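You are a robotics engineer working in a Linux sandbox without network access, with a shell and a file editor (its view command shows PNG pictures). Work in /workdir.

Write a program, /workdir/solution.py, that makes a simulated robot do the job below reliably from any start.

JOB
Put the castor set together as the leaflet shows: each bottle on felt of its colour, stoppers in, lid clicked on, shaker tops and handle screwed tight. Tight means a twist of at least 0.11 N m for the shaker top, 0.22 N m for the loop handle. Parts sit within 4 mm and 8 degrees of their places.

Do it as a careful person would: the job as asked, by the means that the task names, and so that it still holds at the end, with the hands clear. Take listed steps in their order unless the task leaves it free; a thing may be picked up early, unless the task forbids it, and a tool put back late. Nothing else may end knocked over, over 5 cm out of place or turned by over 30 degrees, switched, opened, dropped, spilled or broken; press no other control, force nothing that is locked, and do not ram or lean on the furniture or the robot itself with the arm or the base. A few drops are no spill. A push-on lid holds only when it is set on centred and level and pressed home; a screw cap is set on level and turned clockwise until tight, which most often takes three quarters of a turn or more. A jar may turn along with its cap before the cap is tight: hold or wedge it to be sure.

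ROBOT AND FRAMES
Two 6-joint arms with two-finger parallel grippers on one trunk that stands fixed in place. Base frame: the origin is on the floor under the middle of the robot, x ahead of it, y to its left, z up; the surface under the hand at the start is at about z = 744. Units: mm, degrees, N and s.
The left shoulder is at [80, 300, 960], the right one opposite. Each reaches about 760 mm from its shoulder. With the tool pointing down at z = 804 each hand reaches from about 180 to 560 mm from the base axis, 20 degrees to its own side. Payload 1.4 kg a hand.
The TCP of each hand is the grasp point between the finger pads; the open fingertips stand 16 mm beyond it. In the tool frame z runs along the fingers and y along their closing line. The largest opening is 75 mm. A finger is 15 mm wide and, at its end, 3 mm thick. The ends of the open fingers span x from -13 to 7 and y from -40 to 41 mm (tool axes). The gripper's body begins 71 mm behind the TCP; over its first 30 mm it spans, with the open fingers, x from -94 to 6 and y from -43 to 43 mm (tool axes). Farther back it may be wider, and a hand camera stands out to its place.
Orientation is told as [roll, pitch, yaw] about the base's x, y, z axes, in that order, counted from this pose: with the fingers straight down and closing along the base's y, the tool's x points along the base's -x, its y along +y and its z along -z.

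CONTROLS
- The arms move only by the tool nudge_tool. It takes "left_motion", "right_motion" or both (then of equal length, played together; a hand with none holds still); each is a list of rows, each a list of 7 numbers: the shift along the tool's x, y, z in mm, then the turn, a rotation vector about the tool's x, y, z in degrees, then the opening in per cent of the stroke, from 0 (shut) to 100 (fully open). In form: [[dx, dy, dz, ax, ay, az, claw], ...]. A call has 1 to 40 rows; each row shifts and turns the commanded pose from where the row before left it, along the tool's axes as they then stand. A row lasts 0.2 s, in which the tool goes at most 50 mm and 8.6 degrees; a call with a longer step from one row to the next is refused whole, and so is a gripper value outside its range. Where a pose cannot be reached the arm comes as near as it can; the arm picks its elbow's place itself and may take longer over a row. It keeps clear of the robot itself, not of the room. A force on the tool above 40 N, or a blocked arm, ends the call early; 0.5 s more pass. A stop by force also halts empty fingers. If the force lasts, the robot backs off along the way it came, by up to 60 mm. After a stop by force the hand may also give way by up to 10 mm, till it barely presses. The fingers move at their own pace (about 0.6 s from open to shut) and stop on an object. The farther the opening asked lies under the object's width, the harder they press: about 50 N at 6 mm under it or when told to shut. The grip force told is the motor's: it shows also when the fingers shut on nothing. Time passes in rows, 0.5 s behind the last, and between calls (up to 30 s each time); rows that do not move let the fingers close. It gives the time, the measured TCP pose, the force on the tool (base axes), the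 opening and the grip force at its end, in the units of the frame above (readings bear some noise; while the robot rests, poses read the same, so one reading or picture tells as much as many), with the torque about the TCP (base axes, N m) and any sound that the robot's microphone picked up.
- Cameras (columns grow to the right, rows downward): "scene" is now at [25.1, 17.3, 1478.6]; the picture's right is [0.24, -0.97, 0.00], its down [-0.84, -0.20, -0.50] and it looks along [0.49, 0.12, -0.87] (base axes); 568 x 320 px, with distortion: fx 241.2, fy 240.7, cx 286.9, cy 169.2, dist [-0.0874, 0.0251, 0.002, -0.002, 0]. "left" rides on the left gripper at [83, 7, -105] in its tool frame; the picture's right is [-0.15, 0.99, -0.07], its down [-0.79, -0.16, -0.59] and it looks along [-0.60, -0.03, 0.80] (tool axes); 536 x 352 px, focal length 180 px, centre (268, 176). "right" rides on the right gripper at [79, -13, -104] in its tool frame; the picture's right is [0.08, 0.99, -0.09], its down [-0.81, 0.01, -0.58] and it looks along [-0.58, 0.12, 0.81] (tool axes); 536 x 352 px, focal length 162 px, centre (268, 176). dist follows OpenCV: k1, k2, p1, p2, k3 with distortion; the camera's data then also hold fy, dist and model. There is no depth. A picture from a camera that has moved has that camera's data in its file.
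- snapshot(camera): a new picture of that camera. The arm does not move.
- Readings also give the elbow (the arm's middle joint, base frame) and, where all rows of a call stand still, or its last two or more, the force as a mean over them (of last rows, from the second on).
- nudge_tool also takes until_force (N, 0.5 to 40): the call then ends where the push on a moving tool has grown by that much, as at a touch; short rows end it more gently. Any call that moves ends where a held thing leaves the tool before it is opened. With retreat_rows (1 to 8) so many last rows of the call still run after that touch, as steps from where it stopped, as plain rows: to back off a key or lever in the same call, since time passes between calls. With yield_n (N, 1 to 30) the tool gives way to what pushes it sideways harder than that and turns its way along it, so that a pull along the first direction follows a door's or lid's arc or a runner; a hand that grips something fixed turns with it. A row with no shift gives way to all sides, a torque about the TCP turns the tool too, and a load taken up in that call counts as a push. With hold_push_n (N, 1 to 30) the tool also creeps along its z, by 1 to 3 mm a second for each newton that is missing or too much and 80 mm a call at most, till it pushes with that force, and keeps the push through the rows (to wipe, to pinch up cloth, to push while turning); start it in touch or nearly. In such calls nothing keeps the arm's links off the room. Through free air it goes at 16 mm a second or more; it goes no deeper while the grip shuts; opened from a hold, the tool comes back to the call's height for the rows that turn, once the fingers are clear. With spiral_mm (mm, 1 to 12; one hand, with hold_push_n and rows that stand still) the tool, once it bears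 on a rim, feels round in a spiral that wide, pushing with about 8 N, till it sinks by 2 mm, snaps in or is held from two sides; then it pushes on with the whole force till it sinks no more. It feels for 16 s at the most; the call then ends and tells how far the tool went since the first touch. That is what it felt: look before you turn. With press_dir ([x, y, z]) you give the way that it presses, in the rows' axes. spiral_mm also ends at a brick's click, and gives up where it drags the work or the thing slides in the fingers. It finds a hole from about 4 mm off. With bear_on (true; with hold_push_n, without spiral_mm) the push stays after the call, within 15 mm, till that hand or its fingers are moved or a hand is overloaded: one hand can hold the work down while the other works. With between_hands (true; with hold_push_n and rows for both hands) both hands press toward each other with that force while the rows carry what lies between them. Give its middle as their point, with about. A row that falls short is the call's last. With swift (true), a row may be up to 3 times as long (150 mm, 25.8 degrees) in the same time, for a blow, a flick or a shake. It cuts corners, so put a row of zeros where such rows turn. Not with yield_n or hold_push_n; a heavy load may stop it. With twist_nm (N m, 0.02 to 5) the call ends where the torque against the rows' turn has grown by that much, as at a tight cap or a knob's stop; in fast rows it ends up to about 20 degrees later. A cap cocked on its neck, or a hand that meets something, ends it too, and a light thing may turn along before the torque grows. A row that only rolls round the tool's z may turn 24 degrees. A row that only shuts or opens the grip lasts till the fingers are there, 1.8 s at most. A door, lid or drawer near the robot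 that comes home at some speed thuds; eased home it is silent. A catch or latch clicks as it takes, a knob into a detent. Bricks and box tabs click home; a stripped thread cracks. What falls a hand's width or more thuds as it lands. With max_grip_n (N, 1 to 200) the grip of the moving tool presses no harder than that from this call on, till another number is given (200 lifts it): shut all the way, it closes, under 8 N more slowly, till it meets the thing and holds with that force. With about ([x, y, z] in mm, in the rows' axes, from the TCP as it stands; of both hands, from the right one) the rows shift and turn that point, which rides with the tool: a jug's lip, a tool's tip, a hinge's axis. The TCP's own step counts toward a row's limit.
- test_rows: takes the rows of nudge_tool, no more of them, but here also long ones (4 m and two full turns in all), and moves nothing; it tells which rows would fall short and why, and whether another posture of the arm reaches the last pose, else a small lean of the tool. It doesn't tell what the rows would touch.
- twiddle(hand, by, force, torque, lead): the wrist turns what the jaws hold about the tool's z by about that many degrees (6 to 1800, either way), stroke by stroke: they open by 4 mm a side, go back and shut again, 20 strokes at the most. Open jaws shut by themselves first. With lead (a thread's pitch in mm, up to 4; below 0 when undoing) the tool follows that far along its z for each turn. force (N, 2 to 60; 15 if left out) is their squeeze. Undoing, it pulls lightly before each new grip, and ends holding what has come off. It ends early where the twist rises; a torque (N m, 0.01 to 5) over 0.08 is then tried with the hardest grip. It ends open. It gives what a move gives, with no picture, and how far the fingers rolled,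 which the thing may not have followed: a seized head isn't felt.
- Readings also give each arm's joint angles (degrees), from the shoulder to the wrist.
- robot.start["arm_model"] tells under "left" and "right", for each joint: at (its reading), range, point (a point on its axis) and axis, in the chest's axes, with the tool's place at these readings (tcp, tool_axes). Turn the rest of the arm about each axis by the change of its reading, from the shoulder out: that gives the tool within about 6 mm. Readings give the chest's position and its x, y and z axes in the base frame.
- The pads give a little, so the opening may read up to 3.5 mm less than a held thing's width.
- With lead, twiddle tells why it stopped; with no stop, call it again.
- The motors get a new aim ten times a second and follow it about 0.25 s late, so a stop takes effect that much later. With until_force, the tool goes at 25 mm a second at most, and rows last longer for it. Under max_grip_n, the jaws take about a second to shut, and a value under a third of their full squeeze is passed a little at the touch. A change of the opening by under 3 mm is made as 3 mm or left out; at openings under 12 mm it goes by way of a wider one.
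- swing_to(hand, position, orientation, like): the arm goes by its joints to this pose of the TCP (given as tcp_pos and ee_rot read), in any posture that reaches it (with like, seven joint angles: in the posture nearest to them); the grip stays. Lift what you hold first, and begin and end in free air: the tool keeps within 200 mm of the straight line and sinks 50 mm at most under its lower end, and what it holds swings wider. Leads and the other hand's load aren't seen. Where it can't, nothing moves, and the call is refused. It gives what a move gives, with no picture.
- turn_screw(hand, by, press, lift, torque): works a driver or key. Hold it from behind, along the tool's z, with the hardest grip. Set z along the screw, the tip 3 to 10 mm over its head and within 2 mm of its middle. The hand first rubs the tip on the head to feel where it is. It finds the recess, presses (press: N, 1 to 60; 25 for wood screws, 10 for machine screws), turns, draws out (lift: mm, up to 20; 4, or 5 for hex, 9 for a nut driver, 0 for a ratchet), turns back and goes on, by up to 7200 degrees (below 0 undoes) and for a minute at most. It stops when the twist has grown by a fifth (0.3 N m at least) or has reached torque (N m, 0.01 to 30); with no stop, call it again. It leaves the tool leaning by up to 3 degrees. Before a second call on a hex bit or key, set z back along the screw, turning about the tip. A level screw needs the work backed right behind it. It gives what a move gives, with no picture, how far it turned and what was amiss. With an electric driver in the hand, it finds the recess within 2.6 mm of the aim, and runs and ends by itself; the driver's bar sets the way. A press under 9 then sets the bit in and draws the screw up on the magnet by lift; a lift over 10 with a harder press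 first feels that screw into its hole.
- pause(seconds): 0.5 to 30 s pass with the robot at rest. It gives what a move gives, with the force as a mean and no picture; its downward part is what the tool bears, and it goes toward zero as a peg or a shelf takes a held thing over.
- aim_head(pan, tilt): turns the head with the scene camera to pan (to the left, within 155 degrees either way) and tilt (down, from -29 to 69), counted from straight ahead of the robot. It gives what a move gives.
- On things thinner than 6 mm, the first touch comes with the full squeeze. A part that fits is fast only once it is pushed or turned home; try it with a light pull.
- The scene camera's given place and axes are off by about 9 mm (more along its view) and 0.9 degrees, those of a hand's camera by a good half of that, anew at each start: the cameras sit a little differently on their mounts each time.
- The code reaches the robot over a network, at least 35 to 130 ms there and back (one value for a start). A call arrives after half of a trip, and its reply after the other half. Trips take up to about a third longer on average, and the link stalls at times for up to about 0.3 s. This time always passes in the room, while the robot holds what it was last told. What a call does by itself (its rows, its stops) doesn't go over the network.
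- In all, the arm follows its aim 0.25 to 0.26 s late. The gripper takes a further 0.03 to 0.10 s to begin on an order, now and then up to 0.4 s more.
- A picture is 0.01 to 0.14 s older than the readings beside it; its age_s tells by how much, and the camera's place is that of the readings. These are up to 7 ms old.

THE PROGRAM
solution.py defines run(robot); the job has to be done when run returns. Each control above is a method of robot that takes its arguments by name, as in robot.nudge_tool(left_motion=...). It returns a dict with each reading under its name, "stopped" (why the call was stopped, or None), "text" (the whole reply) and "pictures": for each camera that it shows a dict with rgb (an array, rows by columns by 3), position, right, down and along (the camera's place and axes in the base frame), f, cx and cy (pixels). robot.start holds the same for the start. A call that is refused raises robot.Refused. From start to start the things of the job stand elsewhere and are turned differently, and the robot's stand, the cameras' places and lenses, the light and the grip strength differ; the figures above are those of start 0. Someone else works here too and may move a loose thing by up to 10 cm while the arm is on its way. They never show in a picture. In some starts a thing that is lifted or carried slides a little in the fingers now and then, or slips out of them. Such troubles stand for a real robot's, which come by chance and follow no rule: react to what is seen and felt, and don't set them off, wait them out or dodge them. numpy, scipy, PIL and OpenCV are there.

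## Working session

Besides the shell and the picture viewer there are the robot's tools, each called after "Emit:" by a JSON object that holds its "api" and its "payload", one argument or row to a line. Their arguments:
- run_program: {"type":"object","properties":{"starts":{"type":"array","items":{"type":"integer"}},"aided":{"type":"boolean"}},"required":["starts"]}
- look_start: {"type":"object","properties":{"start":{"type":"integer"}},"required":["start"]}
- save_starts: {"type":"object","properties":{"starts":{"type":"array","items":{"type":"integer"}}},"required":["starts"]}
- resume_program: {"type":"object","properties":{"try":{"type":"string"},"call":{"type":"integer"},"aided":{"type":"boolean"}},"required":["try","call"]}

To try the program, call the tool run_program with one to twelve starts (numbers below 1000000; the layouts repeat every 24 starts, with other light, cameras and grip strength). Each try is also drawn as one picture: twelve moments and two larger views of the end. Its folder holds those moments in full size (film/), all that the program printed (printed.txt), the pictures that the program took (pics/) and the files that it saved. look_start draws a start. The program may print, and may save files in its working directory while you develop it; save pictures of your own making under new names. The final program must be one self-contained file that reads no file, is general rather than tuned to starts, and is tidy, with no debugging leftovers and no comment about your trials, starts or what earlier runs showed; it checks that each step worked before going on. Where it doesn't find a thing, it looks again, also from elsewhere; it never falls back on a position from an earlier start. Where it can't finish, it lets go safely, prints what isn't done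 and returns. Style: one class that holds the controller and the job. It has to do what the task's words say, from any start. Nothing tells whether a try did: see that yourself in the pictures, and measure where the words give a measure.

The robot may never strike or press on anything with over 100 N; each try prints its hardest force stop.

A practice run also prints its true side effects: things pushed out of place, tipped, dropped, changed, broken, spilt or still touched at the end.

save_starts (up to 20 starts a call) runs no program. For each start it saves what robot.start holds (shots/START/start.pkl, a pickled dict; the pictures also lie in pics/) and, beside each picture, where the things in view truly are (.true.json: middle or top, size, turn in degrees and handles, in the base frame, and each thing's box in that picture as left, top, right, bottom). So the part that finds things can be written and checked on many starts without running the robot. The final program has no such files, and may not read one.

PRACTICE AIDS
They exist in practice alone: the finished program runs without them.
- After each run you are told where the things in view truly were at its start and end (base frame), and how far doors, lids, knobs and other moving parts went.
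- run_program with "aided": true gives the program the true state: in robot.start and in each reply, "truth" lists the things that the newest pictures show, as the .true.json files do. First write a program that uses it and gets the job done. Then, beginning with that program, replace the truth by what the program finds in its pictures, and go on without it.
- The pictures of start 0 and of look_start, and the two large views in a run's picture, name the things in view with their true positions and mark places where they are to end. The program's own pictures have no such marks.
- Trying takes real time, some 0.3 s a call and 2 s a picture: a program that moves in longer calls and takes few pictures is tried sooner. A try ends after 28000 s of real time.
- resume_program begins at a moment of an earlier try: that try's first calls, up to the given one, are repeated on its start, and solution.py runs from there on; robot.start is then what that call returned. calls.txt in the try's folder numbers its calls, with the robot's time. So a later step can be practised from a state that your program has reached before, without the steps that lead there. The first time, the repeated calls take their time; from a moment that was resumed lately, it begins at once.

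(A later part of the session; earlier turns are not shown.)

Emit:
{"api": "run_program", "payload": {
  "starts": [3,5,9,15,16],
  "aided": true
}}

```text
start 3: the program ran to its end; ended at 2737 s after 1288 calls; force stops 0; side effects: none; picture: runs/032_start3/film.png
truly, at the start (base frame, mm): castor stand middle [509.0, 167.0, 781.0], turned -101.0 degrees; bottle frame middle [390.0, -85.0, 752.0], turned 139.0 degrees; red vinegar bottle middle [379.0, 275.0, 793.0], turned -110.0 degrees; yellow oil bottle middle [637.0, 454.0, 793.0], turned -109.0 degrees; green pepper shaker middle [394.0, 355.0, 785.0], turned -13.0 degrees; white salt shaker middle [424.0, 423.0, 785.0], turned 150.0 degrees; blue mustard jar middle [445.0, 306.0, 781.0], turned 27.0 degrees; glass stopper middle [330.0, 96.0, 760.0], turned 165.0 degrees; glass stopper middle [278.0, 63.0, 760.0], turned 62.0 degrees; shaker top middle [543.0, 341.0, 749.0], turned -11.0 degrees; shaker top middle [657.0, 260.0, 749.0], turned 102.0 degrees; mustard lid middle [559.0, 590.0, 754.0], turned -172.0 degrees; loop handle middle [617.0, -33.0, 750.0], turned -156.0 degrees; stopper holder middle [554.0, -85.0, 752.0], turned -99.0 degrees
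truly, at the end (base frame, mm): castor stand middle [509.0, 167.0, 781.0], turned -101.0 degrees; bottle frame middle [508.0, 173.0, 801.0], turned -173.0 degrees; red vinegar bottle middle [450.0, 178.0, 810.0], turned -133.0 degrees; yellow oil bottle middle [502.0, 226.0, 810.0], turned -133.0 degrees; green pepper shaker middle [562.0, 191.0, 802.0], turned -139.0 degrees; white salt shaker middle [479.0, 115.0, 802.0], turned -65.0 degrees; blue mustard jar middle [549.0, 124.0, 798.0], turned 4.0 degrees; glass stopper middle [450.0, 178.0, 873.0], turned 172.0 degrees; glass stopper middle [502.0, 226.0, 873.0], turned 98.0 degrees; shaker top middle [479.0, 115.0, 853.0], turned -89.0 degrees; shaker top middle [562.0, 191.0, 853.0], turned 129.0 degrees; mustard lid middle [549.0, 124.0, 849.0], turned 151.0 degrees; loop handle middle [509.0, 167.0, 891.0], turned 131.0 degrees
Trying again: the top 2 is not where it was.
The castor set is assembled.

start 5: the program ran to its end; ended at 2647 s after 1197 calls; force stops 0; side effects: none; picture: runs/032_start5/film.png
truly, at the start (base frame, mm): castor stand middle [573.0, 48.0, 776.0], turned 173.0 degrees; bottle frame middle [339.0, -133.0, 747.0], turned -111.0 degrees; red vinegar bottle middle [414.0, 320.0, 787.0], turned 109.0 degrees; yellow oil bottle middle [574.0, 240.0, 787.0], turned 180.0 degrees; green pepper shaker middle [580.0, 483.0, 780.0], turned 161.0 degrees; white salt shaker middle [349.0, 150.0, 780.0], turned 17.0 degrees; blue mustard jar middle [511.0, 263.0, 775.0], turned 85.0 degrees; glass stopper middle [568.0, -330.0, 755.0], turned -48.0 degrees; glass stopper middle [461.0, -178.0, 755.0], turned -169.0 degrees; shaker top middle [391.0, 34.0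, 744.0], turned 15.0 degrees; shaker top middle [377.0, 417.0, 744.0], turned 27.0 degrees; mustard lid middle [331.0, 205.0, 749.0], turned 68.0 degrees; loop handle middle [601.0, -190.0, 745.0], turned -34.0 degrees; stopper holder middle [528.0, -219.0, 747.0], turned -98.0 degrees
truly, at the end (base frame, mm): castor stand middle [573.0, 48.0, 776.0], turned 173.0 degrees; bottle frame middle [568.0, 50.0, 796.0], turned -116.0 degrees; red vinegar bottle middle [580.0, 106.0, 804.0], turned 91.0 degrees; yellow oil bottle middle [630.0, 59.0, 804.0], turned 170.0 degrees; green pepper shaker middle [601.0, -4.0, 797.0], turned 26.0 degrees; white salt shaker middle [520.0, 73.0, 797.0], turned 52.0 degrees; blue mustard jar middle [533.0, 6.0, 792.0], turned 44.0 degrees; glass stopper middle [630.0, 59.0, 867.0], turned -21.0 degrees; glass stopper middle [581.0, 106.0, 867.0], turned -144.0 degrees; shaker top middle [520.0, 73.0, 846.0], turned -80.0 degrees; shaker top middle [601.0, -4.0, 846.0], turned -112.0 degrees; mustard lid middle [331.0, 205.0, 749.0], turned 68.0 degrees; loop handle middle [601.0, -190.0, 745.0], turned -34.0 degrees
Trying again: the frame has slipped out of the fingers.
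Trying again: the fingers missed the yellow bottle.
Trying again: the fingers missed the yellow bottle.
Trying again: the yellow bottle is not where it was.
Trying again: a pose is out of reach.
Trying again: the hand does not get to the top 2.
Trying again: the right arm was stopped on its way.
Trying again: the right arm was stopped on its way.
Trying again: the right arm was stopped on its way.
Trying again: the right arm was stopped on its way.
Trying again: the right arm was stopped on its way.
Trying again: the right arm was stopped on its way.
Trying again: the right arm was stopped on its way.
Trying again: the right arm was stopped on its way.
Trying again: the right arm was stopped on its way.
Giving up: the lid could not be put in its place.
Not done: lid, handle.

start 9: the program ran to its end; ended at 1615 s after 788 calls; force stops 0; side effects: castor salt top was turned back after it was tightened; picture: runs/032_start9/film.png
truly, at the start (base frame, mm): castor stand middle [524.0, 71.0, 784.0], turned -99.0 degrees; bottle frame middle [406.0, -130.0, 756.0], turned -143.0 degrees; red vinegar bottle middle [670.0, 371.0, 795.0], turned 84.0 degrees; yellow oil bottle middle [496.0, 463.0, 795.0], turned -164.0 degrees; green pepper shaker middle [332.0, 102.0, 787.0], turned 66.0 degrees; white salt shaker middle [661.0, 291.0, 787.0], turned 50.0 degrees; blue mustard jar middle [395.0, 180.0, 783.0], turned 99.0 degrees; glass stopper middle [667.0, 76.0, 764.0], turned -52.0 degrees; glass stopper middle [663.0, 26.0, 764.0], turned -15.0 degrees; shaker top middle [385.0, 32.0, 753.0], turned -43.0 degrees; shaker top middle [391.0, 383.0, 753.0], turned 28.0 degrees; mustard lid middle [575.0, 252.0, 758.0], turned 105.0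 degrees; loop handle middle [628.0, -316.0, 752.0], turned -32.0 degrees; stopper holder middle [564.0, -259.0, 756.0], turned -111.0 degrees
truly, at the end (base frame, mm): castor stand middle [524.0, 71.0, 784.0], turned -100.0 degrees; bottle frame middle [519.0, 72.0, 803.0], turned -98.0 degrees; red vinegar bottle middle [468.0, 79.0, 811.0], turned 46.0 degrees; yellow oil bottle middle [514.0, 126.0, 811.0], turned 157.0 degrees; green pepper shaker middle [574.0, 97.0, 804.0], turned 76.0 degrees; white salt shaker middle [503.0, 22.0, 806.0], turned -2.0 degrees; blue mustard jar middle [564.0, 32.0, 800.0], turned 76.0 degrees; glass stopper middle [468.0, 79.0, 871.0], turned -73.0 degrees; glass stopper middle [515.0, 127.0, 871.0], turned -40.0 degrees; shaker top middle [385.0, 32.0, 753.0], turned -43.0 degrees; shaker top middle [514.0, 25.0, 854.0], turned 42.0 degrees; mustard lid middle [575.0, 252.0, 758.0], turned 105.0 degrees; loop handle middle [628.0, -316.0, 752.0], turned -32.0 degrees
Trying again: the stopper 2 is not where it was.
Trying again: the fingers missed the top 1.
Trying again: the fingers missed the top 1.
Trying again: the fingers missed the top 1.
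Trying again: the fingers missed the top 1.
Trying again: the fingers missed the top 1.
Trying again: the fingers missed the top 1.
Trying again: the fingers missed the top 1.
Trying again: the fingers missed the top 1.
Trying again: the fingers missed the top 1.
Giving up: the top 1 could not be put in its place.
Not done: top 1, top 2, lid, handle.

start 15: the program ran to its end; ended at 2861 s after 1399 calls; force stops 0; side effects: none; picture: runs/032_start15/film.png
truly, at the start (base frame, mm): castor stand middle [533.0, 67.0, 771.0], turned -132.0 degrees; bottle frame middle [254.0, -164.0, 746.0], turned 8.0 degrees; red vinegar bottle middle [622.0, 363.0, 781.0], turned -143.0 degrees; yellow oil bottle middle [565.0, 318.0, 781.0], turned -124.0 degrees; green pepper shaker middle [791.0, 286.0, 775.0], turned 47.0 degrees; white salt shaker middle [322.0, -1.0, 775.0], turned -117.0 degrees; blue mustard jar middle [444.0, 242.0, 771.0], turned 51.0 degrees; glass stopper middle [331.0, 130.0, 753.0], turned 61.0 degrees; glass stopper middle [463.0, -263.0, 753.0], turned -66.0 degrees; shaker top middle [390.0, 124.0, 744.0], turned -139.0 degrees; shaker top middle [378.0, 176.0, 744.0], turned -164.0 degrees; mustard lid middle [708.0, 176.0, 748.0], turned -14.0 degrees; loop handle middle [385.0, -304.0, 753.0], turned -30.0 degrees; stopper holder middle [432.0, -231.0, 746.0], turned -134.0 degrees
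truly, at the end (base frame, mm): castor stand middle [533.0, 66.0, 771.0], turned -134.0 degrees; bottle frame middle [538.0, 65.0, 788.0], turned 82.0 degrees; red vinegar bottle middle [488.0, 42.0, 796.0], turned -169.0 degrees; yellow oil bottle middle [496.0, 101.0, 796.0], turned -152.0 degrees; green pepper shaker middle [555.0, 112.0, 789.0], turned 106.0 degrees; white salt shaker middle [542.0, 15.0, 789.0], turned 134.0 degrees; blue mustard jar middle [583.0, 59.0, 786.0], turned 44.0 degrees; glass stopper middle [488.0, 42.0, 850.0], turned 65.0 degrees; glass stopper middle [496.0, 101.0, 850.0], turned 25.0 degrees; shaker top middle [542.0, 15.0, 833.0], turned -121.0 degrees; shaker top middle [555.0, 112.0, 833.0], turned 98.0 degrees; mustard lid middle [583.0, 59.0, 830.0], turned -52.0 degrees; loop handle middle [533.0, 66.0, 866.0], turned -150.0 degrees
Trying again: the lid is not where it was.
The castor set is assembled.

start 16: the program ran to its end; ended at 1200 s after 509 calls; force stops 0; side effects: none; picture: runs/032_start16/film.png
truly, at the start (base frame, mm): castor stand middle [424.0, 189.0, 776.0], turned -119.0 degrees; bottle frame middle [425.0, -224.0, 746.0], turned -60.0 degrees; red vinegar bottle middle [381.0, 344.0, 787.0], turned -170.0 degrees; yellow oil bottle middle [252.0, 417.0, 787.0], turned 18.0 degrees; green pepper shaker middle [598.0, 348.0, 780.0], turned 19.0 degrees; white salt shaker middle [413.0, 448.0, 780.0], turned 97.0 degrees; blue mustard jar middle [258.0, 326.0, 775.0], turned -66.0 degrees; glass stopper middle [564.0, -153.0, 768.0], turned 54.0 degrees; glass stopper middle [602.0, 193.0, 755.0], turned 43.0 degrees; shaker top middle [345.0, 505.0, 744.0], turned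 72.0 degrees; shaker top middle [415.0, 549.0, 744.0], turned 84.0 degrees; mustard lid middle [592.0, 285.0, 749.0], turned 7.0 degrees; loop handle middle [677.0, -42.0, 742.0], turned -105.0 degrees; stopper holder middle [578.0, -89.0, 746.0], turned -79.0 degrees
truly, at the end (base frame, mm): castor stand middle [424.0, 189.0, 776.0], turned -119.0 degrees; bottle frame middle [419.0, 185.0, 796.0], turned -47.0 degrees; red vinegar bottle middle [371.0, 218.0, 805.0], turned 164.0 degrees; yellow oil bottle middle [435.0, 248.0, 805.0], turned -23.0 degrees; green pepper shaker middle [482.0, 197.0, 797.0], turned 8.0 degrees; white salt shaker middle [380.0, 148.0, 797.0], turned 42.0 degrees; blue mustard jar middle [448.0, 135.0, 793.0], turned -137.0 degrees; glass stopper middle [564.0, -153.0, 768.0], turned 54.0 degrees; glass stopper middle [434.0, 248.0, 868.0], turned 63.0 degrees; shaker top middle [345.0, 505.0, 744.0], turned 72.0 degrees; shaker top middle [415.0, 549.0, 744.0], turned 84.0 degrees; mustard lid middle [592.0, 285.0, 749.0], turned 7.0 degrees; loop handle middle [677.0, -42.0, 742.0], turned -105.0 degrees
Trying again: no grip brings the stopper 2 to its place.
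Trying again: no grip brings the stopper 2 to its place.
Trying again: no grip brings the stopper 2 to its place.
Trying again: no grip brings the stopper 2 to its place.
Trying again: no grip brings the stopper 2 to its place.
Trying again: no grip brings the stopper 2 to its place.
Trying again: no grip brings the stopper 2 to its place.
Trying again: no grip brings the stopper 2 to its place.
Trying again: no grip brings the stopper 2 to its place.
Giving up: the stopper 2 could not be put in its place.
Not done: stopper 2, top 1, top 2, lid, handle.
```

```bash
cd /workdir && cat runs/032_start3/log.txt | cut -c1-210
```

```text
stock 107.9 736.0 []
# FRAME c115 t 238
 plan left 20 20 25.9 cost 3.6 3.5
  fit 121 frame 3 [ 0.5  0.   0.4  0.   0.  -0. ] 58 56 e-t [-4.3 -6.4 -0.3] t0 y139
  held 128 24.8 e-t [-5.2 -6.6  0.6] t0 y139
  held 135 24.8 e-t [ 1. -8. -0.] t0 y-173
  fit 135 stand 3 [ 0.5 -0.5 -0.3  0.   0.   0.1] 51 54 e-t [ 0.8 -1.9 -0.4] t0 y-101
  press 149 [-0.2  0.4 -0.4] -1,0,3.0:-2 -1,-0,1.7:-1 -1,-0,1.6:-1 -1,-0,1.7:4 24.8
  fit 156 frame 2 [-0.4  0.2  1.   0.   0.   0.3] 42 44 e-t [ 1.  -7.2 -0. ] t0 y-173
  => [-0.9  0.7  1.3] e-t [ 1.  -7.2 -0. ] t0 y-173
# YELLOW BOTTLE c156 t 352
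 plan left 35 35 21.6 cost 4.2 3.9
  fit 163 yellow bottle 3 [-3.6 -1.4  0.2] 40 33 e-t [-0.5 -4.1 -1.2] t0 y-109
  held 169 21.9 e-t [-0.5 -2.5 -1.2] t1 y-109
MOVED [-4.3  1.2  1.5] [-0. -1.  0.] 175 21.9 e-t [ 1.4 -2.3  0.3] t1 y-132
  fit 175 frame 3 [ 0.3 -0.4 -0.   0.   0.  -0. ] 43 38 e-t [ 1.3 -7.6 -0.1] t0 y-173
  press 189 [-0.2 -0.3  0. ] -0,1,5.1:2 1,0,3.4:3 1,0,1.2:2 1,0,-0.5:3 1,0,-0.5:4 1,1,-0.4:6 21.9
  fit 196 yellow bottle 2 [ 0.3 -1.  -1.4] 36 39 e-t [ 0.8 -2.3 -0.9] t0 y-132
  => [ 0.  -0.6 -1.4] e-t [ 0.8 -2.3 -0.9] t0 y-132
# RED BOTTLE c196 t 435
 plan left 10 10 21.6 cost 3.3 3.5
  fit 202 red bottle 3 [ 0.1 -0.3 -0.7] 36 38 e-t [ 0.2 -0.5 -1.9] t0 y-110
  held 208 21.6 e-t [ 0.6 -1.9 -2.1] t0 y-110
  held 215 21.6 e-t [-0.  -1.4 -2.2] t0 y-133
  fit 215 frame 3 [ 0.3 -0.4 -0.4  0.   0.   0.4] 40 47 e-t [ 1.6 -8.  -0.5] t0 y-172
  press 229 [-0.1  0.1  0.2] -1,0,3.3:1 -0,0,0.3:0 -0,0,-1.8:1 -0,0,-1.8:5 -0,0,-1.8:6 21.6
  fit 236 red bottle 2 [-0.9  0.4 -2.3] 48 45 e-t [ 0.1 -1.2 -1.8] t0 y-133
  => [-1.1  1.2 -1.9] e-t [ 0.1 -1.2 -1.8] t0 y-133
# BLUE JAR c236 t 516
 plan left 20 20 32.4 cost 3.4 3.8
  fit 242 blue jar 3 [-0.5 -0.3 -0.4] 41 43 e-t [ 0.6 -1.  -1.4] t0 y27
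  held 248 31.7 e-t [ 1.4 -1.7 -1.1] t0 y27
  held 254 31.7 e-t [ 0.3 -3.  -2. ] t0 y4
  fit 254 frame 3 [-0.3  0.6  0.2  0.   0.   0.3] 39 41 e-t [ 1.3 -7.4 -0.3] t0 y-172
  press 267 [-0.3 -0.1 -0.5] -1,0,2.9:1 -1,-0,-1.0:1 -1,-1,-1.8:4 -1,-0,-1.8:8 31.7
  fit 274 blue jar 2 [-1.7  0.1 -1.2] 39 36 e-t [-0.1 -2.8 -1. ] t0 y4
  => [-1.7 -0.7 -1.4] e-t [-0.1 -2.8 -1. ] t0 y4
# WHITE SHAKER c274 t 593
 plan left 20 20 25.9 cost 3.4 3.4
  fit 280 white shaker 3 [ 0.4  0.1 -0.5] 71 73 e-t [ 0.9 -0.7 -0.3] t0 y150
  held 286 24.6 e-t [ 1.1 -1.2 -0.5] t0 y150
  held 294 24.6 e-t [ 0.4 -1.8 -1.2] t1 y113
  fit 294 frame 3 [-0.   0.1  0.2  0.   0.   0.1] 33 39 e-t [ 1.3 -7.3 -0.1] t0 y-172
  press 308 [-0.2 -0.2  1.2] -1,0,-1.6:2 -1,0,-1.6:2 -1,0,-1.6:8 24.6
  fit 315 white shaker 2 [-2.1  0.9 -0.7] 49 39 e-t [-0.7 -1.9 -0. ] t0 y113
  => [-2.2  0.8 -0.9] e-t [-0.7 -1.9 -0. ] t0 y113
# GREEN SHAKER c315 t 684
 plan left 20 20 25.9 cost 3.5 3.6
  fit 321 green shaker 3 [ 0.4 -0.8  0.4] 40 40 e-t [ 1.7 -0.8 -1. ] t0 y-13
  held 327 25.1 e-t [ 0.9 -1.2 -1.4] t0 y-13
  held 333 25.1 e-t [ 1.7 -3.2 -1.7] t0 y-36
  fit 333 frame 3 [-0.1 -0.1  0.3  0.   0.  -0.3] 31 31 e-t [ 1.2 -7.4  0.2] t0 y-172
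  press 351 [ 0.2 -0.6  1.6] 1,-1,-2.1:2 0,-1,-2.0:4 0,-1,-2.1:5 25.1
  fit 358 green shaker 2 [ 1.2  0.5 -2.3] 37 38 e-t [ 1.8 -1.7 -1.4] t0 y-35
  => [ 1.1  0.9 -2.6] e-t [ 1.8 -1.7 -1.4] t0 y-35
# STOPPER 1 c358 t 770
 plan left 20 20 23.7 cost 3.4 4.0
  fit 364 stopper 1 3 [-0.5 -1.   1.5] 29 29 e-t [-1.6 -2.6  2.1] t0 y62
  held 370 22.3 e-t [-1.5 -1.9  1.2] t1 y61
  held 376 22.3 e-t [-0.3 -2.3  1.8] t0 y98
  fit 376 yellow bottle 3 [ 0.9  0.9 -1.3] 39 39 e-t [ 1.7 -1.5 -2.2] t0 y-132
  press 394 [-0.2 -0.1 -0.9] -1,0,13.5:5 -0,0,13.5:7 -1,1,9.6:9 -1,0,9.5:12 -1,0,8.3:14 -1,0,8.0:14 -0,1,6.7:18 -0,1,4.7:16 -1,1,4.3:16 -1,1,3.2:20 -1,1,3.1:20 -2,1,3.1:24 -2,1,0.1:25 -2,1,0.1:28 22.3
  fit 401 stopper 1 2 [ 0.7  1.1 -0.4] 37 36 e-t [ 0.5 -2.3 -0.1] t0 y98
  => [-0.2  0.2  0.9] e-t [ 0.5 -2.3 -0.1] t0 y98
# STOPPER 2 c401 t 849
 plan left 10 10 23.7 cost 3.3 4.1
  fit 408 stopper 2 3 [-0.7 -0.5  1.1] 21 29 e-t [-1.6 -1.   1.1] t0 y165
  held 414 22.5 e-t [-1.  -1.5  0.4] t0 y165
  held 421 22.5 e-t [-1.3 -1.3  0.4] t0 y172
  fit 421 red bottle 3 [ 0.3 -0.8  0.9] 50 52 e-t [ 0.4 -2.  -1. ] t0 y-133
  press 441 [-0.3  0.2  0.7] -1,0,10.8:6 -1,0,8.8:5 -1,0,8.0:6 -1,0,8.0:8 -1,0,7.9:8 -1,0,6.7:10 -1,1,4.7:10 -1,1,3.9:12 -1,0,2.6:11 -1,0,2.4:11 -1,0,1.0:13 -1,0,1.0:14 -1,0,1.0:21 -1,0,1.0:20 -2,1,1.3:24 -1,1,
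  fit 448 stopper 2 2 [-0.5 -0.9 -0.4] 19 23 e-t [-0.4 -2.1 -1. ] t0 y173
  => [-0.8 -0.1 -1.3] e-t [-0.4 -2.1 -1. ] t0 y173
# TOP 1 c448 t 931
 plan left 20 20 33.5 cost 4.8 4.5
  fit 455 top 1 3 [ 0.3 -0.3 -0.4] 54 57 e-t [ 0.1 -2.2  0.5] t0 y-11
  held 462 32.7 e-t [ 0.7 -1.8  0.3] t0 y-11
  held 468 32.7 e-t [-0.7 -2.4  0.5] t0 y-33
  fit 468 white shaker 3 [ 0.9 -0.3 -0.5] 60 62 e-t [ 0.2 -2.2 -0.5] t0 y113
  press 476 [-0.2  0.3 -0.9] 1,-1,6.2:4 1,-1,6.3:6 32.7
  press 484 [-0.1  0.2  0.7] -0,-0,2.4:7 -0,-0,2.3:8 32.7
  thread 86 e-t [ 0.4 -1.9 -0. ] t0 y-119
  fit 492 top 1 2 [ 1.2 -0.9  1.7] 48 44 e-t [ 0.5 -2.8 -0.4] t0 y-119
  stroke 506 l 20 150 15 o33 7 12 11 8 9 5 6 rel -19 e-t [-0.5 -2.8 -0.2] t0 y91
  stroke 523 l 20 150 15 o33 12 8 9 6 13 7 7 rel -166 e-t [-0.5 -2.8  0. ] t0 y-58
  stroke 539 l 30 150 15 o32 10 11 14 7 2 9 3 rel 47 e-t [-0.5 -2.8  0.3] t0 y154
  stroke 557 l 20 165 15 o33 5 8 7 11 8 9 5 3 rel -114 e-t [-0.5 -2.8  0.4] t1 y-11
  stroke 578 l 20 165 15 o33 7 10 12 10 6 6 7 3 rel 83 e-t [ 0.5 -2.8  0.6] t0 y-176
  stroke 596 l 20 165 15 o33 12 11 9 12 10 5 6 6 rel -79 e-t [-0.5 -2.8  0.8] t0 y20
  stroke 614 l 10 180 15 o33 10 7 7 8 6 9 7 8 rel 104 e-t [-0.5 -2.8  0.8] t0 y-160
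  stroke 635 l 10 180 15 o33 11 12 13 11 11 25 18 20 19 18 rel -18 e-t [ 0.5 -1.8 -0.1] t0 y22
  stroke 654 l 10 188 15 o32 23 21 17 28 28 21 26 26 rel -24 e-t [ 0.5 -1.8 -0.6] t0 y-88
  => [ 0.3 -0.6 -5. ] e-t [ 0.5 -1.8 -0.6] t0 y-89
# TOP 2 c657 t 1379
 plan left 35 35 33.5 cost 5.8 5.0
  fit 664 top 2 3 [-0.8 -0.2  1. ] 40 49 e-t [ 1.3 -2.5  1.1] t0 y102
  held 670 33.1 e-t [ 1.2 -2.8  0.3] t0 y102
  held 676 33.1 e-t [ 0.1 -2.4  0.7] t0 y110
  fit 676 green shaker 3 [-0.1 -0.1 -0.3] 34 38 e-t [ 0.7 -0.8 -1.7] t0 y-35
  press 686 [-0.3 -0.1 -0. ] 4,-1,8.2:6 4,-1,8.0:9 33.1
  press 692 [ 0.2 -0.3 -0.1] -0,-0,2.4:5 0,-0,2.4:9 33.1
  thread 75 e-t [ 1.5 -2.9  1.1] t0 y35
LOST 700 top 2 2 [-3.  -7.5  4. ] 32 32 e-t [-2.1 -9.2  0.5] t0 y35
PRINT Trying again: the top 2 is not where it was. 700
# TOP 2 c700 t 1469
TRUTH off shaker top 115 [563. 194. 860.] 0 call 702
  fit 711 stand 5 [ 0.1  0.2 -0.4  0.   0.  -0.2] 44 0 e-t [-0.  -1.7 -0.8] t0 y-101
  fit 711 top 2 5 [-1.2 -1.8  3.8] 45 0 e-t [-0.3 -3.5  0.3] t0 y35
FOUND top 2 e-t [-0.3 -3.5  0.3] t0 y35 711
  stroke 723 l 30 128 15 o33 12 11 11 10 9 5 rel -53 e-t [-0.3 -3.5  0.7] t0 y-92
  stroke 740 l 30 128 15 o33 12 11 9 10 3 7 rel -177 e-t [-1.3 -3.5  0. ] t0 y141
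  stroke 755 l 30 128 15 o33 12 14 8 9 7 6 rel 58 e-t [-0.3 -2.5  0.4] t0 y14
  stroke 773 l 30 128 15 o33 11 11 13 7 8 8 rel -67 e-t [-1.3 -2.5  0.7] t0 y-113
  stroke 788 l 30 128 15 o33 9 7 15 14 10 10 rel 168 e-t [-1.3 -2.5  1.1] t0 y120
  stroke 805 l 30 135 15 o33 9 10 9 11 5 10 rel 36 e-t [-1.3 -2.5  0.4] t0 y-15
  stroke 823 l 30 135 15 o32 13 12 15 10 7 3 rel -97 e-t [-0.3 -2.5  0.7] t0 y-151
  stroke 839 l 30 135 15 o33 10 9 11 9 6 6 rel 132 e-t [-0.3 -2.5  1. ] t0 y75
  stroke 856 l 30 135 15 o32 12 11 15 11 10 9 rel -1 e-t [-1.3 -2.5  1.3] t0 y-60
  stroke 875 l 30 128 15 o32 10 10 9 22 25 30 23 28 rel -92 e-t [-0.3 -2.5  0.7] t0 y179
  stroke 888 l 30 128 18 o32 35 34 35 30 rel -92 e-t [ 0.7 -1.5  0.4] t0 y130
  => [-1.1 -1.7 -2.8] e-t [ 0.7 -0.5  0.4] t0 y129
# LID c891 t 1894
 plan left 30 30 41.0 cost 6.3 4.8
  fit 897 lid 3 [-0.7 -0.5  1.5] 52 49 e-t [ 1.4 -1.   0.4] t0 y-172
  held 904 39.8 e-t [ 2.6 -0.7  0.4] t1 y-172
  held 910 39.8 e-t [ 0.5 -2.7 -0.8] t0 y151
  fit 910 blue jar 3 [ 0.8 -0.1 -0.5] 37 38 e-t [ 0.7 -2.9 -1.5] t0 y4
!! 922 heard: snap
  press 922 [ 0.3  0.1 -1. ] -1,0,2.9:3 -0,0,2.5:5 -0,0,2.3:9 1,0,2.3:14 1,0,2.4:16 1,1,2.3:18 -0,1,1.6:21 39.8
  fit 929 lid 2 [1.5 0.2 0.5] 39 36 e-t [ 0.4 -1.6 -0.8] t0 y151
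  => [0.7 0.3 1. ] e-t [ 0.4 -1.6 -0.8] t0 y151
# HANDLE c929 t 1971
STAGE handle [ 232.8 -122.2] left 31 51 55.3 cost 29.7 14.7
  fit 935 handle 3 [-0.   0.  -0.  -0.  -0.  -0.2] 35 36 e-t [ 1.  -3.4 -2.3] t90 y-156
MOVED [17.5 -1.9  3.1] [ 0. 12.  3.] 944 50.8 e-t [-1.2 -5.4  1.2] t83 y-159
  press 951 [-1.9 -0.9 -2.1] -3,2,4.5:2 -4,4,-0.6:4 -3,1,-1.8:6 -2,1,-2.2:7 -2,1,-2.3:8 50.4
  fit 957 handle 2 [-0.   0.1  0.  -0.1  0.1  0.3] 45 57 e-t [-2.2 -3.6 -0.3] t91 y136
# HANDLE c957 t 2038
 plan left -35 56 23.7 cost 7.9 5.2
  fit 963 handle 3 [-0.1 -0.   0.1  0.1 -0.1 -0.5] 51 53 e-t [-2.2 -2.7 -0.2] t91 y136
MOVED [-0.  -0.2  0.1] [-6.  0. -5.] 969 21.6 e-t [-2.6 -1.5  0.6] t92 y135
MOVED [-0.   0.3  0.5] [ 2. -0.  2.] 976 21.6 e-t [ 0.5 -2.  -2. ] t1 y83
  fit 976 frame 3 [ 0.3 -0.5  0.9  0.   0.  -1.1] 42 46 e-t [ 1.6 -7.8  1.2] t0 y-173
  press 983 [ 0.4 -0.3 -0.4] -0,1,0.9:3 0,1,1.0:7 21.6
  press 993 [0.4 0.1 0. ] 0,0,-0.9:2 0,0,-0.9:4 1,0,-0.8:5 21.6
  thread 82 e-t [ 0.3 -1.4 -2.2] t0 y2
  fit 1003 handle 2 [ 0.3 -0.2 -2.8  0.   0.  -0.2] 34 29 e-t [-0.5 -1.6 -1.5] t0 y2
  stroke 1021 r 70 98 2 o54 11 9 11 9 11 11 11 9 8 rel 5 e-t [-0.5 -1.6 -0.9] t0 y-96
  stroke 1038 r 70 90 2 o7 11 12 11 14 10 10 9 10 rel -81 e-t [-0.5 -1.6 -1.2] t0 y178
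  stroke 1057 r 70 90 2 o54 13 13 11 12 11 13 13 10 rel -171 e-t [ 0.5 -1.6 -1.6] t0 y88
  stroke 1075 r 70 90 2 o6 8 11 12 14 10 14 8 10 rel 99 e-t [ 0.5 -1.6 -0.9] t0 y-2
  stroke 1096 r 70 90 2 o54 10 11 10 15 15 11 9 7 rel 9 e-t [ 0.5 -1.6 -1.3] t0 y-92
  stroke 1114 r 70 90 2 o6 8 9 11 13 11 9 10 9 rel -80 e-t [ 0.5 -1.6 -1.6] t0 y179
  stroke 1133 r 69 90 2 o54 12 12 13 14 9 15 10 11 rel -171 e-t [ 0.5 -1.6 -1. ] t0 y88
  stroke 1152 r 70 90 2 o6 13 13 13 10 12 13 10 8 rel 99 e-t [ 0.5 -1.6 -1.3] t0 y-2
  stroke 1169 r 70 90 2 o54 12 12 13 16 9 7 8 6 rel 8 e-t [ 0.5 -1.6 -1.6] t0 y-93
  stroke 1188 r 70 90 2 o6 11 12 12 9 9 8 11 7 rel -82 e-t [ 0.5 -1.6 -0.6] t0 y177
  stroke 1205 r 70 90 2 o54 11 11 14 11 7 7 7 7 rel -174 e-t [ 0.5 -1.6 -0.6] t0 y85
  stroke 1225 r 70 90 2 o6 13 8 12 10 11 13 9 11 rel 97 e-t [ 0.5 -1.6 -0.6] t0 y-4
  stroke 1243 r 70 90 2 o54 15 8 11 13 6 13 10 6 rel 6 e-t [ 0.5 -1.6  0.4] t0 y-95
  stroke 1260 r 70 90 2 o7 10 6 9 10 12 12 10 10 rel -84 e-t [ 0.5 -1.6  0.4] t0 y175
  stroke 1273 r 70 90 2 o54 10 9 12 56 rel -128 e-t [ 0.5 -1.6  0.4] t0 y131
  => [-0.1  0.2 -6.8] e-t [ 0.5 -1.6  0.4] t0 y131
  fit 1287 stand 5 [-0.5  0.2  0.5  0.   0.  -1.4] 51 0 e-t [ 0.5 -1.5 -0.2] t0 y-101
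  fit 1287 frame 5 [-0.7 -0.2 -0.6  0.   0.  -0.1] 33 0 e-t [ 0.8 -8.   0.6] t0 y-173
  fit 1287 yellow bottle 5 [-0.2 -0.3 -2.5] 45 0 e-t [ 0.5 -1.8 -4.7] t0 y-133
  fit 1287 red bottle 5 [ 0.3  1.6 -4. ] 46 0 e-t [ 0.7 -0.3 -5. ] t0 y-133
  fit 1287 blue jar 5 [-4.3  1.9  1.1] 35 0 e-t [-3.6  0.  -0.4] t0 y4
  fit 1287 white shaker 5 [-1.4 -0.3  1.5] 49 0 e-t [-0.2 -1.4  1. ] t0 y-65
  fit 1287 green shaker 5 [-1.7 -3.6  1.3] 35 0 e-t [ 0.  -2.5 -0.4] t0 y-139
  fit 1287 stopper 1 5 [ 0.1 -0.4 -1. ] 26 0 e-t [ 0.6 -1.7 -1. ] t0 y98
  fit 1287 stopper 2 5 [0.1 0.  0.7] 27 0 e-t [-0.2 -2.  -0.4] t0 y172
  fit 1287 top 1 5 [-1.4 -1.4  0.4] 35 0 e-t [ 0.1 -3.2 -0.2] t0 y-89
  fit 1287 top 2 5 [-0.8 -1.  -0.3] 51 0 e-t [-0.1 -1.5  0.1] t0 y129
  fit 1287 lid 5 [-0.3 -1.1 -0.3] 42 0 e-t [ 1.  -2.7 -1.1] t0 y151
  fit 1287 handle 5 [-0.1 -1.1 -1.7  0.   0.   0.7] 26 0 e-t [ 0.4 -2.6 -1.3] t0 y131
PRINT The castor set is assembled. 1288
```

View /workdir/runs/032_start3/film.png

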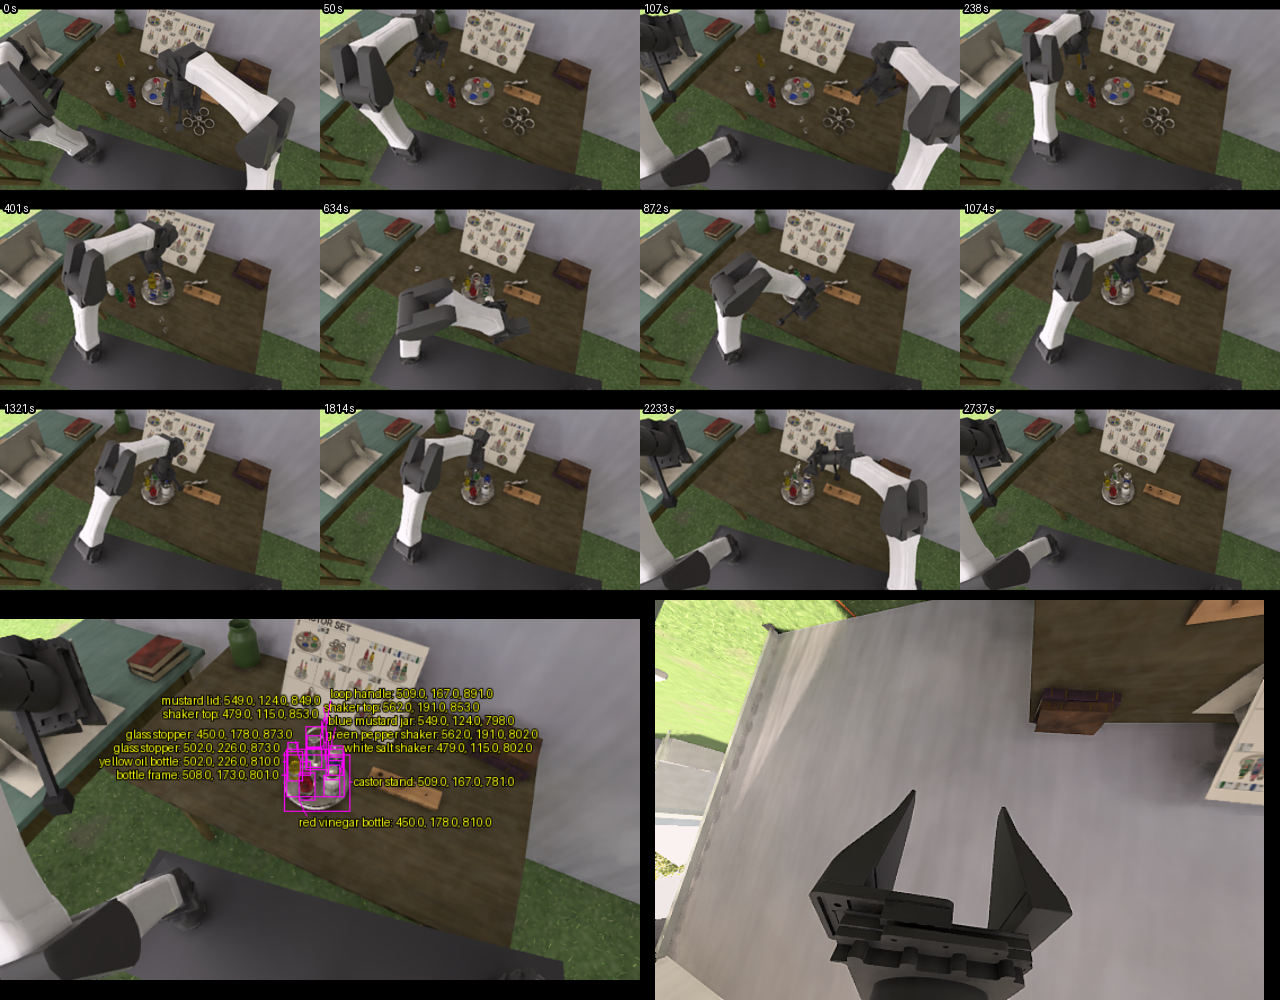

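```bash
cd /workdir && awk '/^# FRAME/,/^# RED/' runs/032_start5/log.txt | cut -c1-180; echo ......; awk '/^# TOP 1/,0' runs/032_start5/log.txt | cut -c1-180
```

```text
# FRAME c180 t 423
 plan left 30 30 25.6 cost 3.9 3.8
  fit 189 frame 3 [-0.8 -0.3  0.6  0.   0.   0.1] 55 48 e-t [ 6.6 -4.2  1.1] t0 y-111
  held 196 24.5 e-t [ 8.3 -4.   1.3] t1 y-111
!! 197 heard: thud | stopped in row 9 (left hand): the held thing left the tool; the commanded pose is now the measured one
PRINT Trying again: the frame has slipped out of the fingers. 199
# FRAME c199 t 486
  fit 210 stand 5 [-1.3 -0.9 -0.2  0.   0.  -0.4] 53 0 e-t [ 0.3 -1.3  1.3] t0 y173
LOST 210 frame 5 [-3.8 -2.9 -0.7  0.   0.  -0.1] 3 0 e-t [  5.5 -12.7 174. ] t0 y-113
LOST 210 frame 5 [ 1.7 -6.6 -1.   0.   0.   1.9] 14 0 e-t [232.  178.1  48.1] t0 y-113
FOUND frame e-t [ 7.3 -3.9  1. ] t0 y-113 210
 plan left 30 30 25.6 cost 3.9 3.8
  fit 218 frame 3 [-0.4  0.   0.1  0.   0.  -0. ] 56 51 e-t [ 6.9 -3.9  1.1] t0 y-113
  held 228 24.5 e-t [ 8.5 -3.9  2.2] t1 y-113
  held 235 24.5 e-t [ 5.5 -2.1  2.5] t1 y-115
  fit 235 stand 3 [0.7 1.1 0.3 0.  0.  0.5] 53 58 e-t [ 1.  -0.2  1.6] t0 y173
  press 254 [ 0.3 -0.1  0.2] -1,-0,23.1:-2 -1,-0,19.5:-2 -0,-0,16.0:-1 -0,-0,12.2:-1 -0,-1,9.1:-2 -1,-0,6.6:-2 -1,-1,4.2:-1 -1,-1,2.2:-1 -1,-0,1.5:0 -1,-1,1.2:2 24.5
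  fit 261 frame 2 [1.1 0.8 0.8 0.  0.  0.6] 37 36 e-t [ 7.4 -2.5  0.9] t0 y-114
  => [ 0.3 -0.3  0.5] e-t [ 7.4 -2.5  0.9] t0 y-114
# YELLOW BOTTLE c261 t 642
 plan left 40 40 21.3 cost 4.1 4.4
  fit 267 yellow bottle 3 [ 0.1  0.7 -0.1] 43 42 e-t [-223.7  -91.1    2.1] t0 y180
PRINT Trying again: the fingers missed the yellow bottle. 273
# YELLOW BOTTLE c276 t 674
 plan left 40 40 21.3 cost 4.1 4.4
  fit 282 yellow bottle 3 [0.3 0.2 0.2] 42 41 e-t [-223.5  -90.9    2.3] t0 y180
PRINT Trying again: the fingers missed the yellow bottle. 288
# YELLOW BOTTLE c291 t 704
 plan left 40 40 21.3 cost 4.1 4.4
LOST 297 yellow bottle 3 [ 0.1 -8.  -0.9] 13 5 e-t [-223.3  -98.9    1.3] t0 y180
PRINT Trying again: the yellow bottle is not where it was. 297
# YELLOW BOTTLE c297 t 719
  fit 307 stand 5 [-0.2  0.3 -0.6  0.   0.  -0.1] 46 0 e-t [0.8 0.1 1.1] t0 y173
LOST 307 yellow bottle 5 [ 7.2 -9.6 -0. ] 12 0 e-t [-216.3 -100.5    2.2] t0 y180
LOST 307 yellow bottle 5 [-1.3 -6.4 -1.1] 5 0 e-t [  56.4 -186.8   18.2] t0 y180
  fit 340 stand 21 [ 0.9 -0.4 -0.6  0.   0.  -0.2] 39 0 e-t [ 1.8 -0.4  0.5] t0 y173
LOST 340 yellow bottle 21 [ 0.6 -7.6  0.1] 6 0 e-t [-222.8  -98.4    2.4] t0 y180
LOST 340 yellow bottle 21 [ 5.5 -5.5  0.7] 1 0 e-t [  63.2 -185.9   20.1] t0 y180
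FOUND yellow bottle e-t [1.  1.3 2.3] t0 y180 340
 plan left 40 40 21.3 cost 4.2 4.4
  fit 347 yellow bottle 3 [ 0.9 -0.1 -1.3] 56 49 e-t [1.9 1.2 1. ] t0 y180
  held 353 21.4 e-t [2.3 0.8 2. ] t0 y180
  held 360 21.1 e-t [ 2.7 -0.2  2.3] t1 y170
  fit 360 frame 3 [-1.2  1.  -0.6  0.   0.   0.2] 35 41 e-t [ 6.1 -1.6  0.3] t0 y-114
  press 375 [-0.   0.3 -0.5] 0,-2,1.9:1 0,-2,0.3:1 0,-2,0.2:1 0,-3,0.2:4 21.1
  fit 382 yellow bottle 2 [-0.3  0.1 -0.8] 50 58 e-t [2.4 0.8 1.5] t0 y170
  => [ 1.  -1.  -0.2] e-t [2.4 0.8 1.5] t0 y170
# RED BOTTLE c382 t 929
......
# TOP 1 c639 t 1442
 plan left 20 20 33.0 cost 5.5 4.6
  fit 645 top 1 3 [0.5 0.  0.7] 49 50 e-t [ 1.9 -1.5  2. ] t0 y15
  held 652 32.6 e-t [ 1.7 -1.   1.8] t0 y15
  held 658 32.6 e-t [0.  0.1 2.6] t0 y27
  fit 658 white shaker 3 [ 0.6 -0.   0.1] 50 62 e-t [1.2 0.3 1.1] t0 y123
  press 667 [-0.5  0.1 -0. ] 0,-0,5.3:6 0,-1,5.3:8 32.6
  press 679 [ 1.2 -0.1  0.8] -1,1,1.2:4 0,0,1.0:10 32.6
  thread 67 e-t [ 1.  -1.1  1.3] t0 y-40
  fit 687 top 1 2 [ 3.9 -2.7  0.3] 42 34 e-t [ 4.5 -3.4  0.5] t0 y-40
  stroke 701 l 30 142 15 o32 7 8 12 6 9 12 5 rel 62 e-t [ 2.5 -3.4  0.8] t1 y180
  stroke 718 l 30 142 15 o32 6 12 7 8 10 9 6 rel -78 e-t [ 3.5 -3.4  1.1] t0 y37
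  stroke 735 l 30 142 15 o33 8 9 13 13 7 10 9 rel 145 e-t [ 3.5 -3.4  1.4] t0 y-104
  stroke 751 l 30 142 15 o33 11 14 7 7 9 8 6 rel 7 e-t [ 1.5 -3.4  1.7] t1 y114
  stroke 767 l 30 142 15 o32 7 8 11 10 10 9 7 rel -131 e-t [ 1.5 -3.4  0.9] t1 y-27
  stroke 789 l 30 142 15 o32 10 11 14 10 7 8 7 rel 89 e-t [ 2.5 -3.4  1.2] t0 y-169
  stroke 806 l 30 142 15 o33 12 5 7 15 6 8 15 rel -47 e-t [ 3.5 -2.4  1.5] t1 y50
  stroke 824 l 30 135 15 o32 9 8 12 25 26 31 33 28 rel -133 e-t [ 2.5 -4.4  1.8] t0 y-81
  => [ 3.3 -2.6 -5.5] e-t [ 3.5 -3.4  1.8] t0 y-81
# TOP 2 c827 t 1835
 plan left 40 40 33.0 cost 6.3 5.4
  fit 833 top 2 3 [0.8 1.3 0.8] 45 45 e-t [0.4 1.4 2.4] t0 y27
MOVED [-1.7  0.8  1.2] [-0. -9.  0.] 840 32.3 e-t [0.5 0.5 2.3] t1 y27
PRINT Trying again: a pose is out of reach. 840
# TOP 2 c840 t 1864
  press 846 [-0.2 -0.2 -0.3] -2,-1,2.7:3 -3,-0,2.7:4 -2,-0,2.5:7 32.3
 plan left 40 40 33.0 cost 5.3 5.4
  fit 855 top 2 3 [-2.6  2.  -1.6] 42 44 e-t [ 2.2 -1.3  2. ] t0 y-5
  held 862 32.3 e-t [ 2.  -1.3  2.3] t0 y-5
  held 868 32.3 e-t [ 1.1 -0.4  2.9] t1 y7
  fit 868 green shaker 3 [ 3.   0.1 -0.2] 53 48 e-t [2.2 0.  0.1] t0 y110
  press 877 [-0.4 -0.1  0.3] 2,-1,7.3:3 3,-1,7.5:5 32.3
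  press 886 [ 0.6  0.3 -0.3] 4,-3,1.3:8 4,-4,1.1:8 32.3
  thread 30 e-t [3.4 0.4 3.4] t2 y-22
  fit 894 top 2 2 [ 2.7 -0.   2.9] 42 40 e-t [ 1.9 -0.1  2.4] t0 y-22
  stroke 912 r 69 112 15 o32 2 3 5 10 9 rel 127 e-t [-3.1 -1.1  1.8] t3 y-134
  stroke 930 r 70 112 15 o32 6 8 6 12 4 rel 15 e-t [-1.1 -1.1  2.2] t2 y111
  stroke 950 r 70 112 15 o33 6 6 10 8 3 rel -95 e-t [-0.1 -0.1  2.7] t1 y-2
  stroke 968 r 70 112 15 o33 1 8 10 7 7 rel 156 e-t [-2.1 -0.1  2.1] t2 y-114
  stroke 986 r 70 112 15 o32 2 4 11 11 7 rel 54 e-t [-4.1 -0.1  2.5] t3 y135
PRINT Trying again: the hand does not get to the top 2. 992
# TOP 2 c992 t 2214
  stroke 1006 r 70 112 15 o32 5 7 6 8 6 rel -54 e-t [-2.1 -1.1  2.9] t2 y21
  stroke 1021 r 70 112 15 o33 9 7 12 7 9 rel -162 e-t [-0.1 -1.1  3.4] t1 y-92
  stroke 1040 r 70 112 15 o33 4 5 10 10 4 rel 93 e-t [-1.1 -1.1  2.8] t1 y156
  stroke 1057 r 70 112 15 o32 6 6 8 11 10 rel -11 e-t [-0.1 -1.1  3.2] t1 y45
  stroke 1072 r 70 112 15 o32 4 2 10 10 11 rel -116 e-t [-0.1 -1.1  2.7] t2 y-70
  stroke 1090 r 70 112 15 o33 20 25 28 15 25 30 28 19 rel -138 e-t [-1.1 -1.1  2.1] t2 y177
  stroke 1111 r 70 112 18 o32 20 17 26 22 30 41 20 19 rel -138 e-t [ 1.9 -0.1  2.5] t1 y77
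!! 1129 stopped in row 4 (right hand): the arm was blocked; the commanded pose is now the measured one
  stroke 1131 r 70 112 21 o33 20 30 30 28 rel -138 e-t [3.9 0.9 1.2] t1 y10
!! 1147 stopped in row 4 (right hand): the arm was blocked; the commanded pose is now the measured one
  stroke 1149 r 70 112 21.0 o32 30 28 27 rel -138 e-t [6.9 2.9 0.9] t3 y-45
  stroke 1166 r 60 105 21.0 o33 24 31 27 28 36 rel -138 e-t [ 0.9 -2.1  0.6] t2 y-111
  => [-0.3 -0.1 -4.7] e-t [1.9 0.9 1.6] t0 y-112
# LID c1169 t 2602
 plan right 30 30 40.5 cost 5.9 4.7
!! 1170 right hand out of reach, approached as far as the arm can: row 18 (row 18: the arm would meet the robot's body; short by 3.0 mm an
PRINT Trying again: the right arm was stopped on its way. 1172
# LID c1172 t 2610
 plan right 30 30 40.5 cost 5.9 4.7
!! 1173 right hand out of reach, approached as far as the arm can: row 2 (row 2: the arm would meet the robot's body; short by 6.0 mm and 
PRINT Trying again: the right arm was stopped on its way. 1175
# LID c1175 t 2614
 plan right 30 30 40.5 cost 5.9 4.7
!! 1176 right hand out of reach, approached as far as the arm can: row 2 (row 2: the arm would meet the robot's body; short by 8.0 mm and 
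PRINT Trying again: the right arm was stopped on its way. 1178
# LID c1178 t 2617
 plan right 30 30 40.5 cost 5.9 4.7
!! 1179 right hand out of reach, approached as far as the arm can: row 1 (row 1: the arm would meet the robot's body; short by 10.0 mm and
PRINT Trying again: the right arm was stopped on its way. 1181
# LID c1181 t 2621
 plan right 30 30 40.5 cost 5.9 4.7
!! 1182 right hand out of reach, approached as far as the arm can: row 1 (row 1: the arm would meet the robot's body; short by 10.0 mm and
PRINT Trying again: the right arm was stopped on its way. 1184
# LID c1184 t 2625
 plan right 30 30 40.5 cost 5.9 4.7
!! 1185 right hand out of reach, approached as far as the arm can: row 1 (row 1: the arm would meet the robot's body; short by 10.0 mm and
PRINT Trying again: the right arm was stopped on its way. 1187
# LID c1187 t 2628
 plan right 30 30 40.5 cost 5.9 4.7
!! 1188 right hand out of reach, approached as far as the arm can: row 1 (row 1: the arm would meet the robot's body; short by 10.0 mm and
PRINT Trying again: the right arm was stopped on its way. 1190
# LID c1190 t 2632
 plan right 30 30 40.5 cost 5.9 4.7
!! 1191 right hand out of reach, approached as far as the arm can: row 1 (row 1: the arm would meet the robot's body; short by 12.0 mm and
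PRINT Trying again: the right arm was stopped on its way. 1193
# LID c1193 t 2636
 plan right 30 30 40.5 cost 5.9 4.7
!! 1194 right hand out of reach, approached as far as the arm can: row 1 (row 1: the arm would meet the robot's body; short by 12.0 mm and
PRINT Trying again: the right arm was stopped on its way. 1196
PRINT Giving up: the lid could not be put in its place. 1196
PRINT Not done: lid, handle. 1197
```

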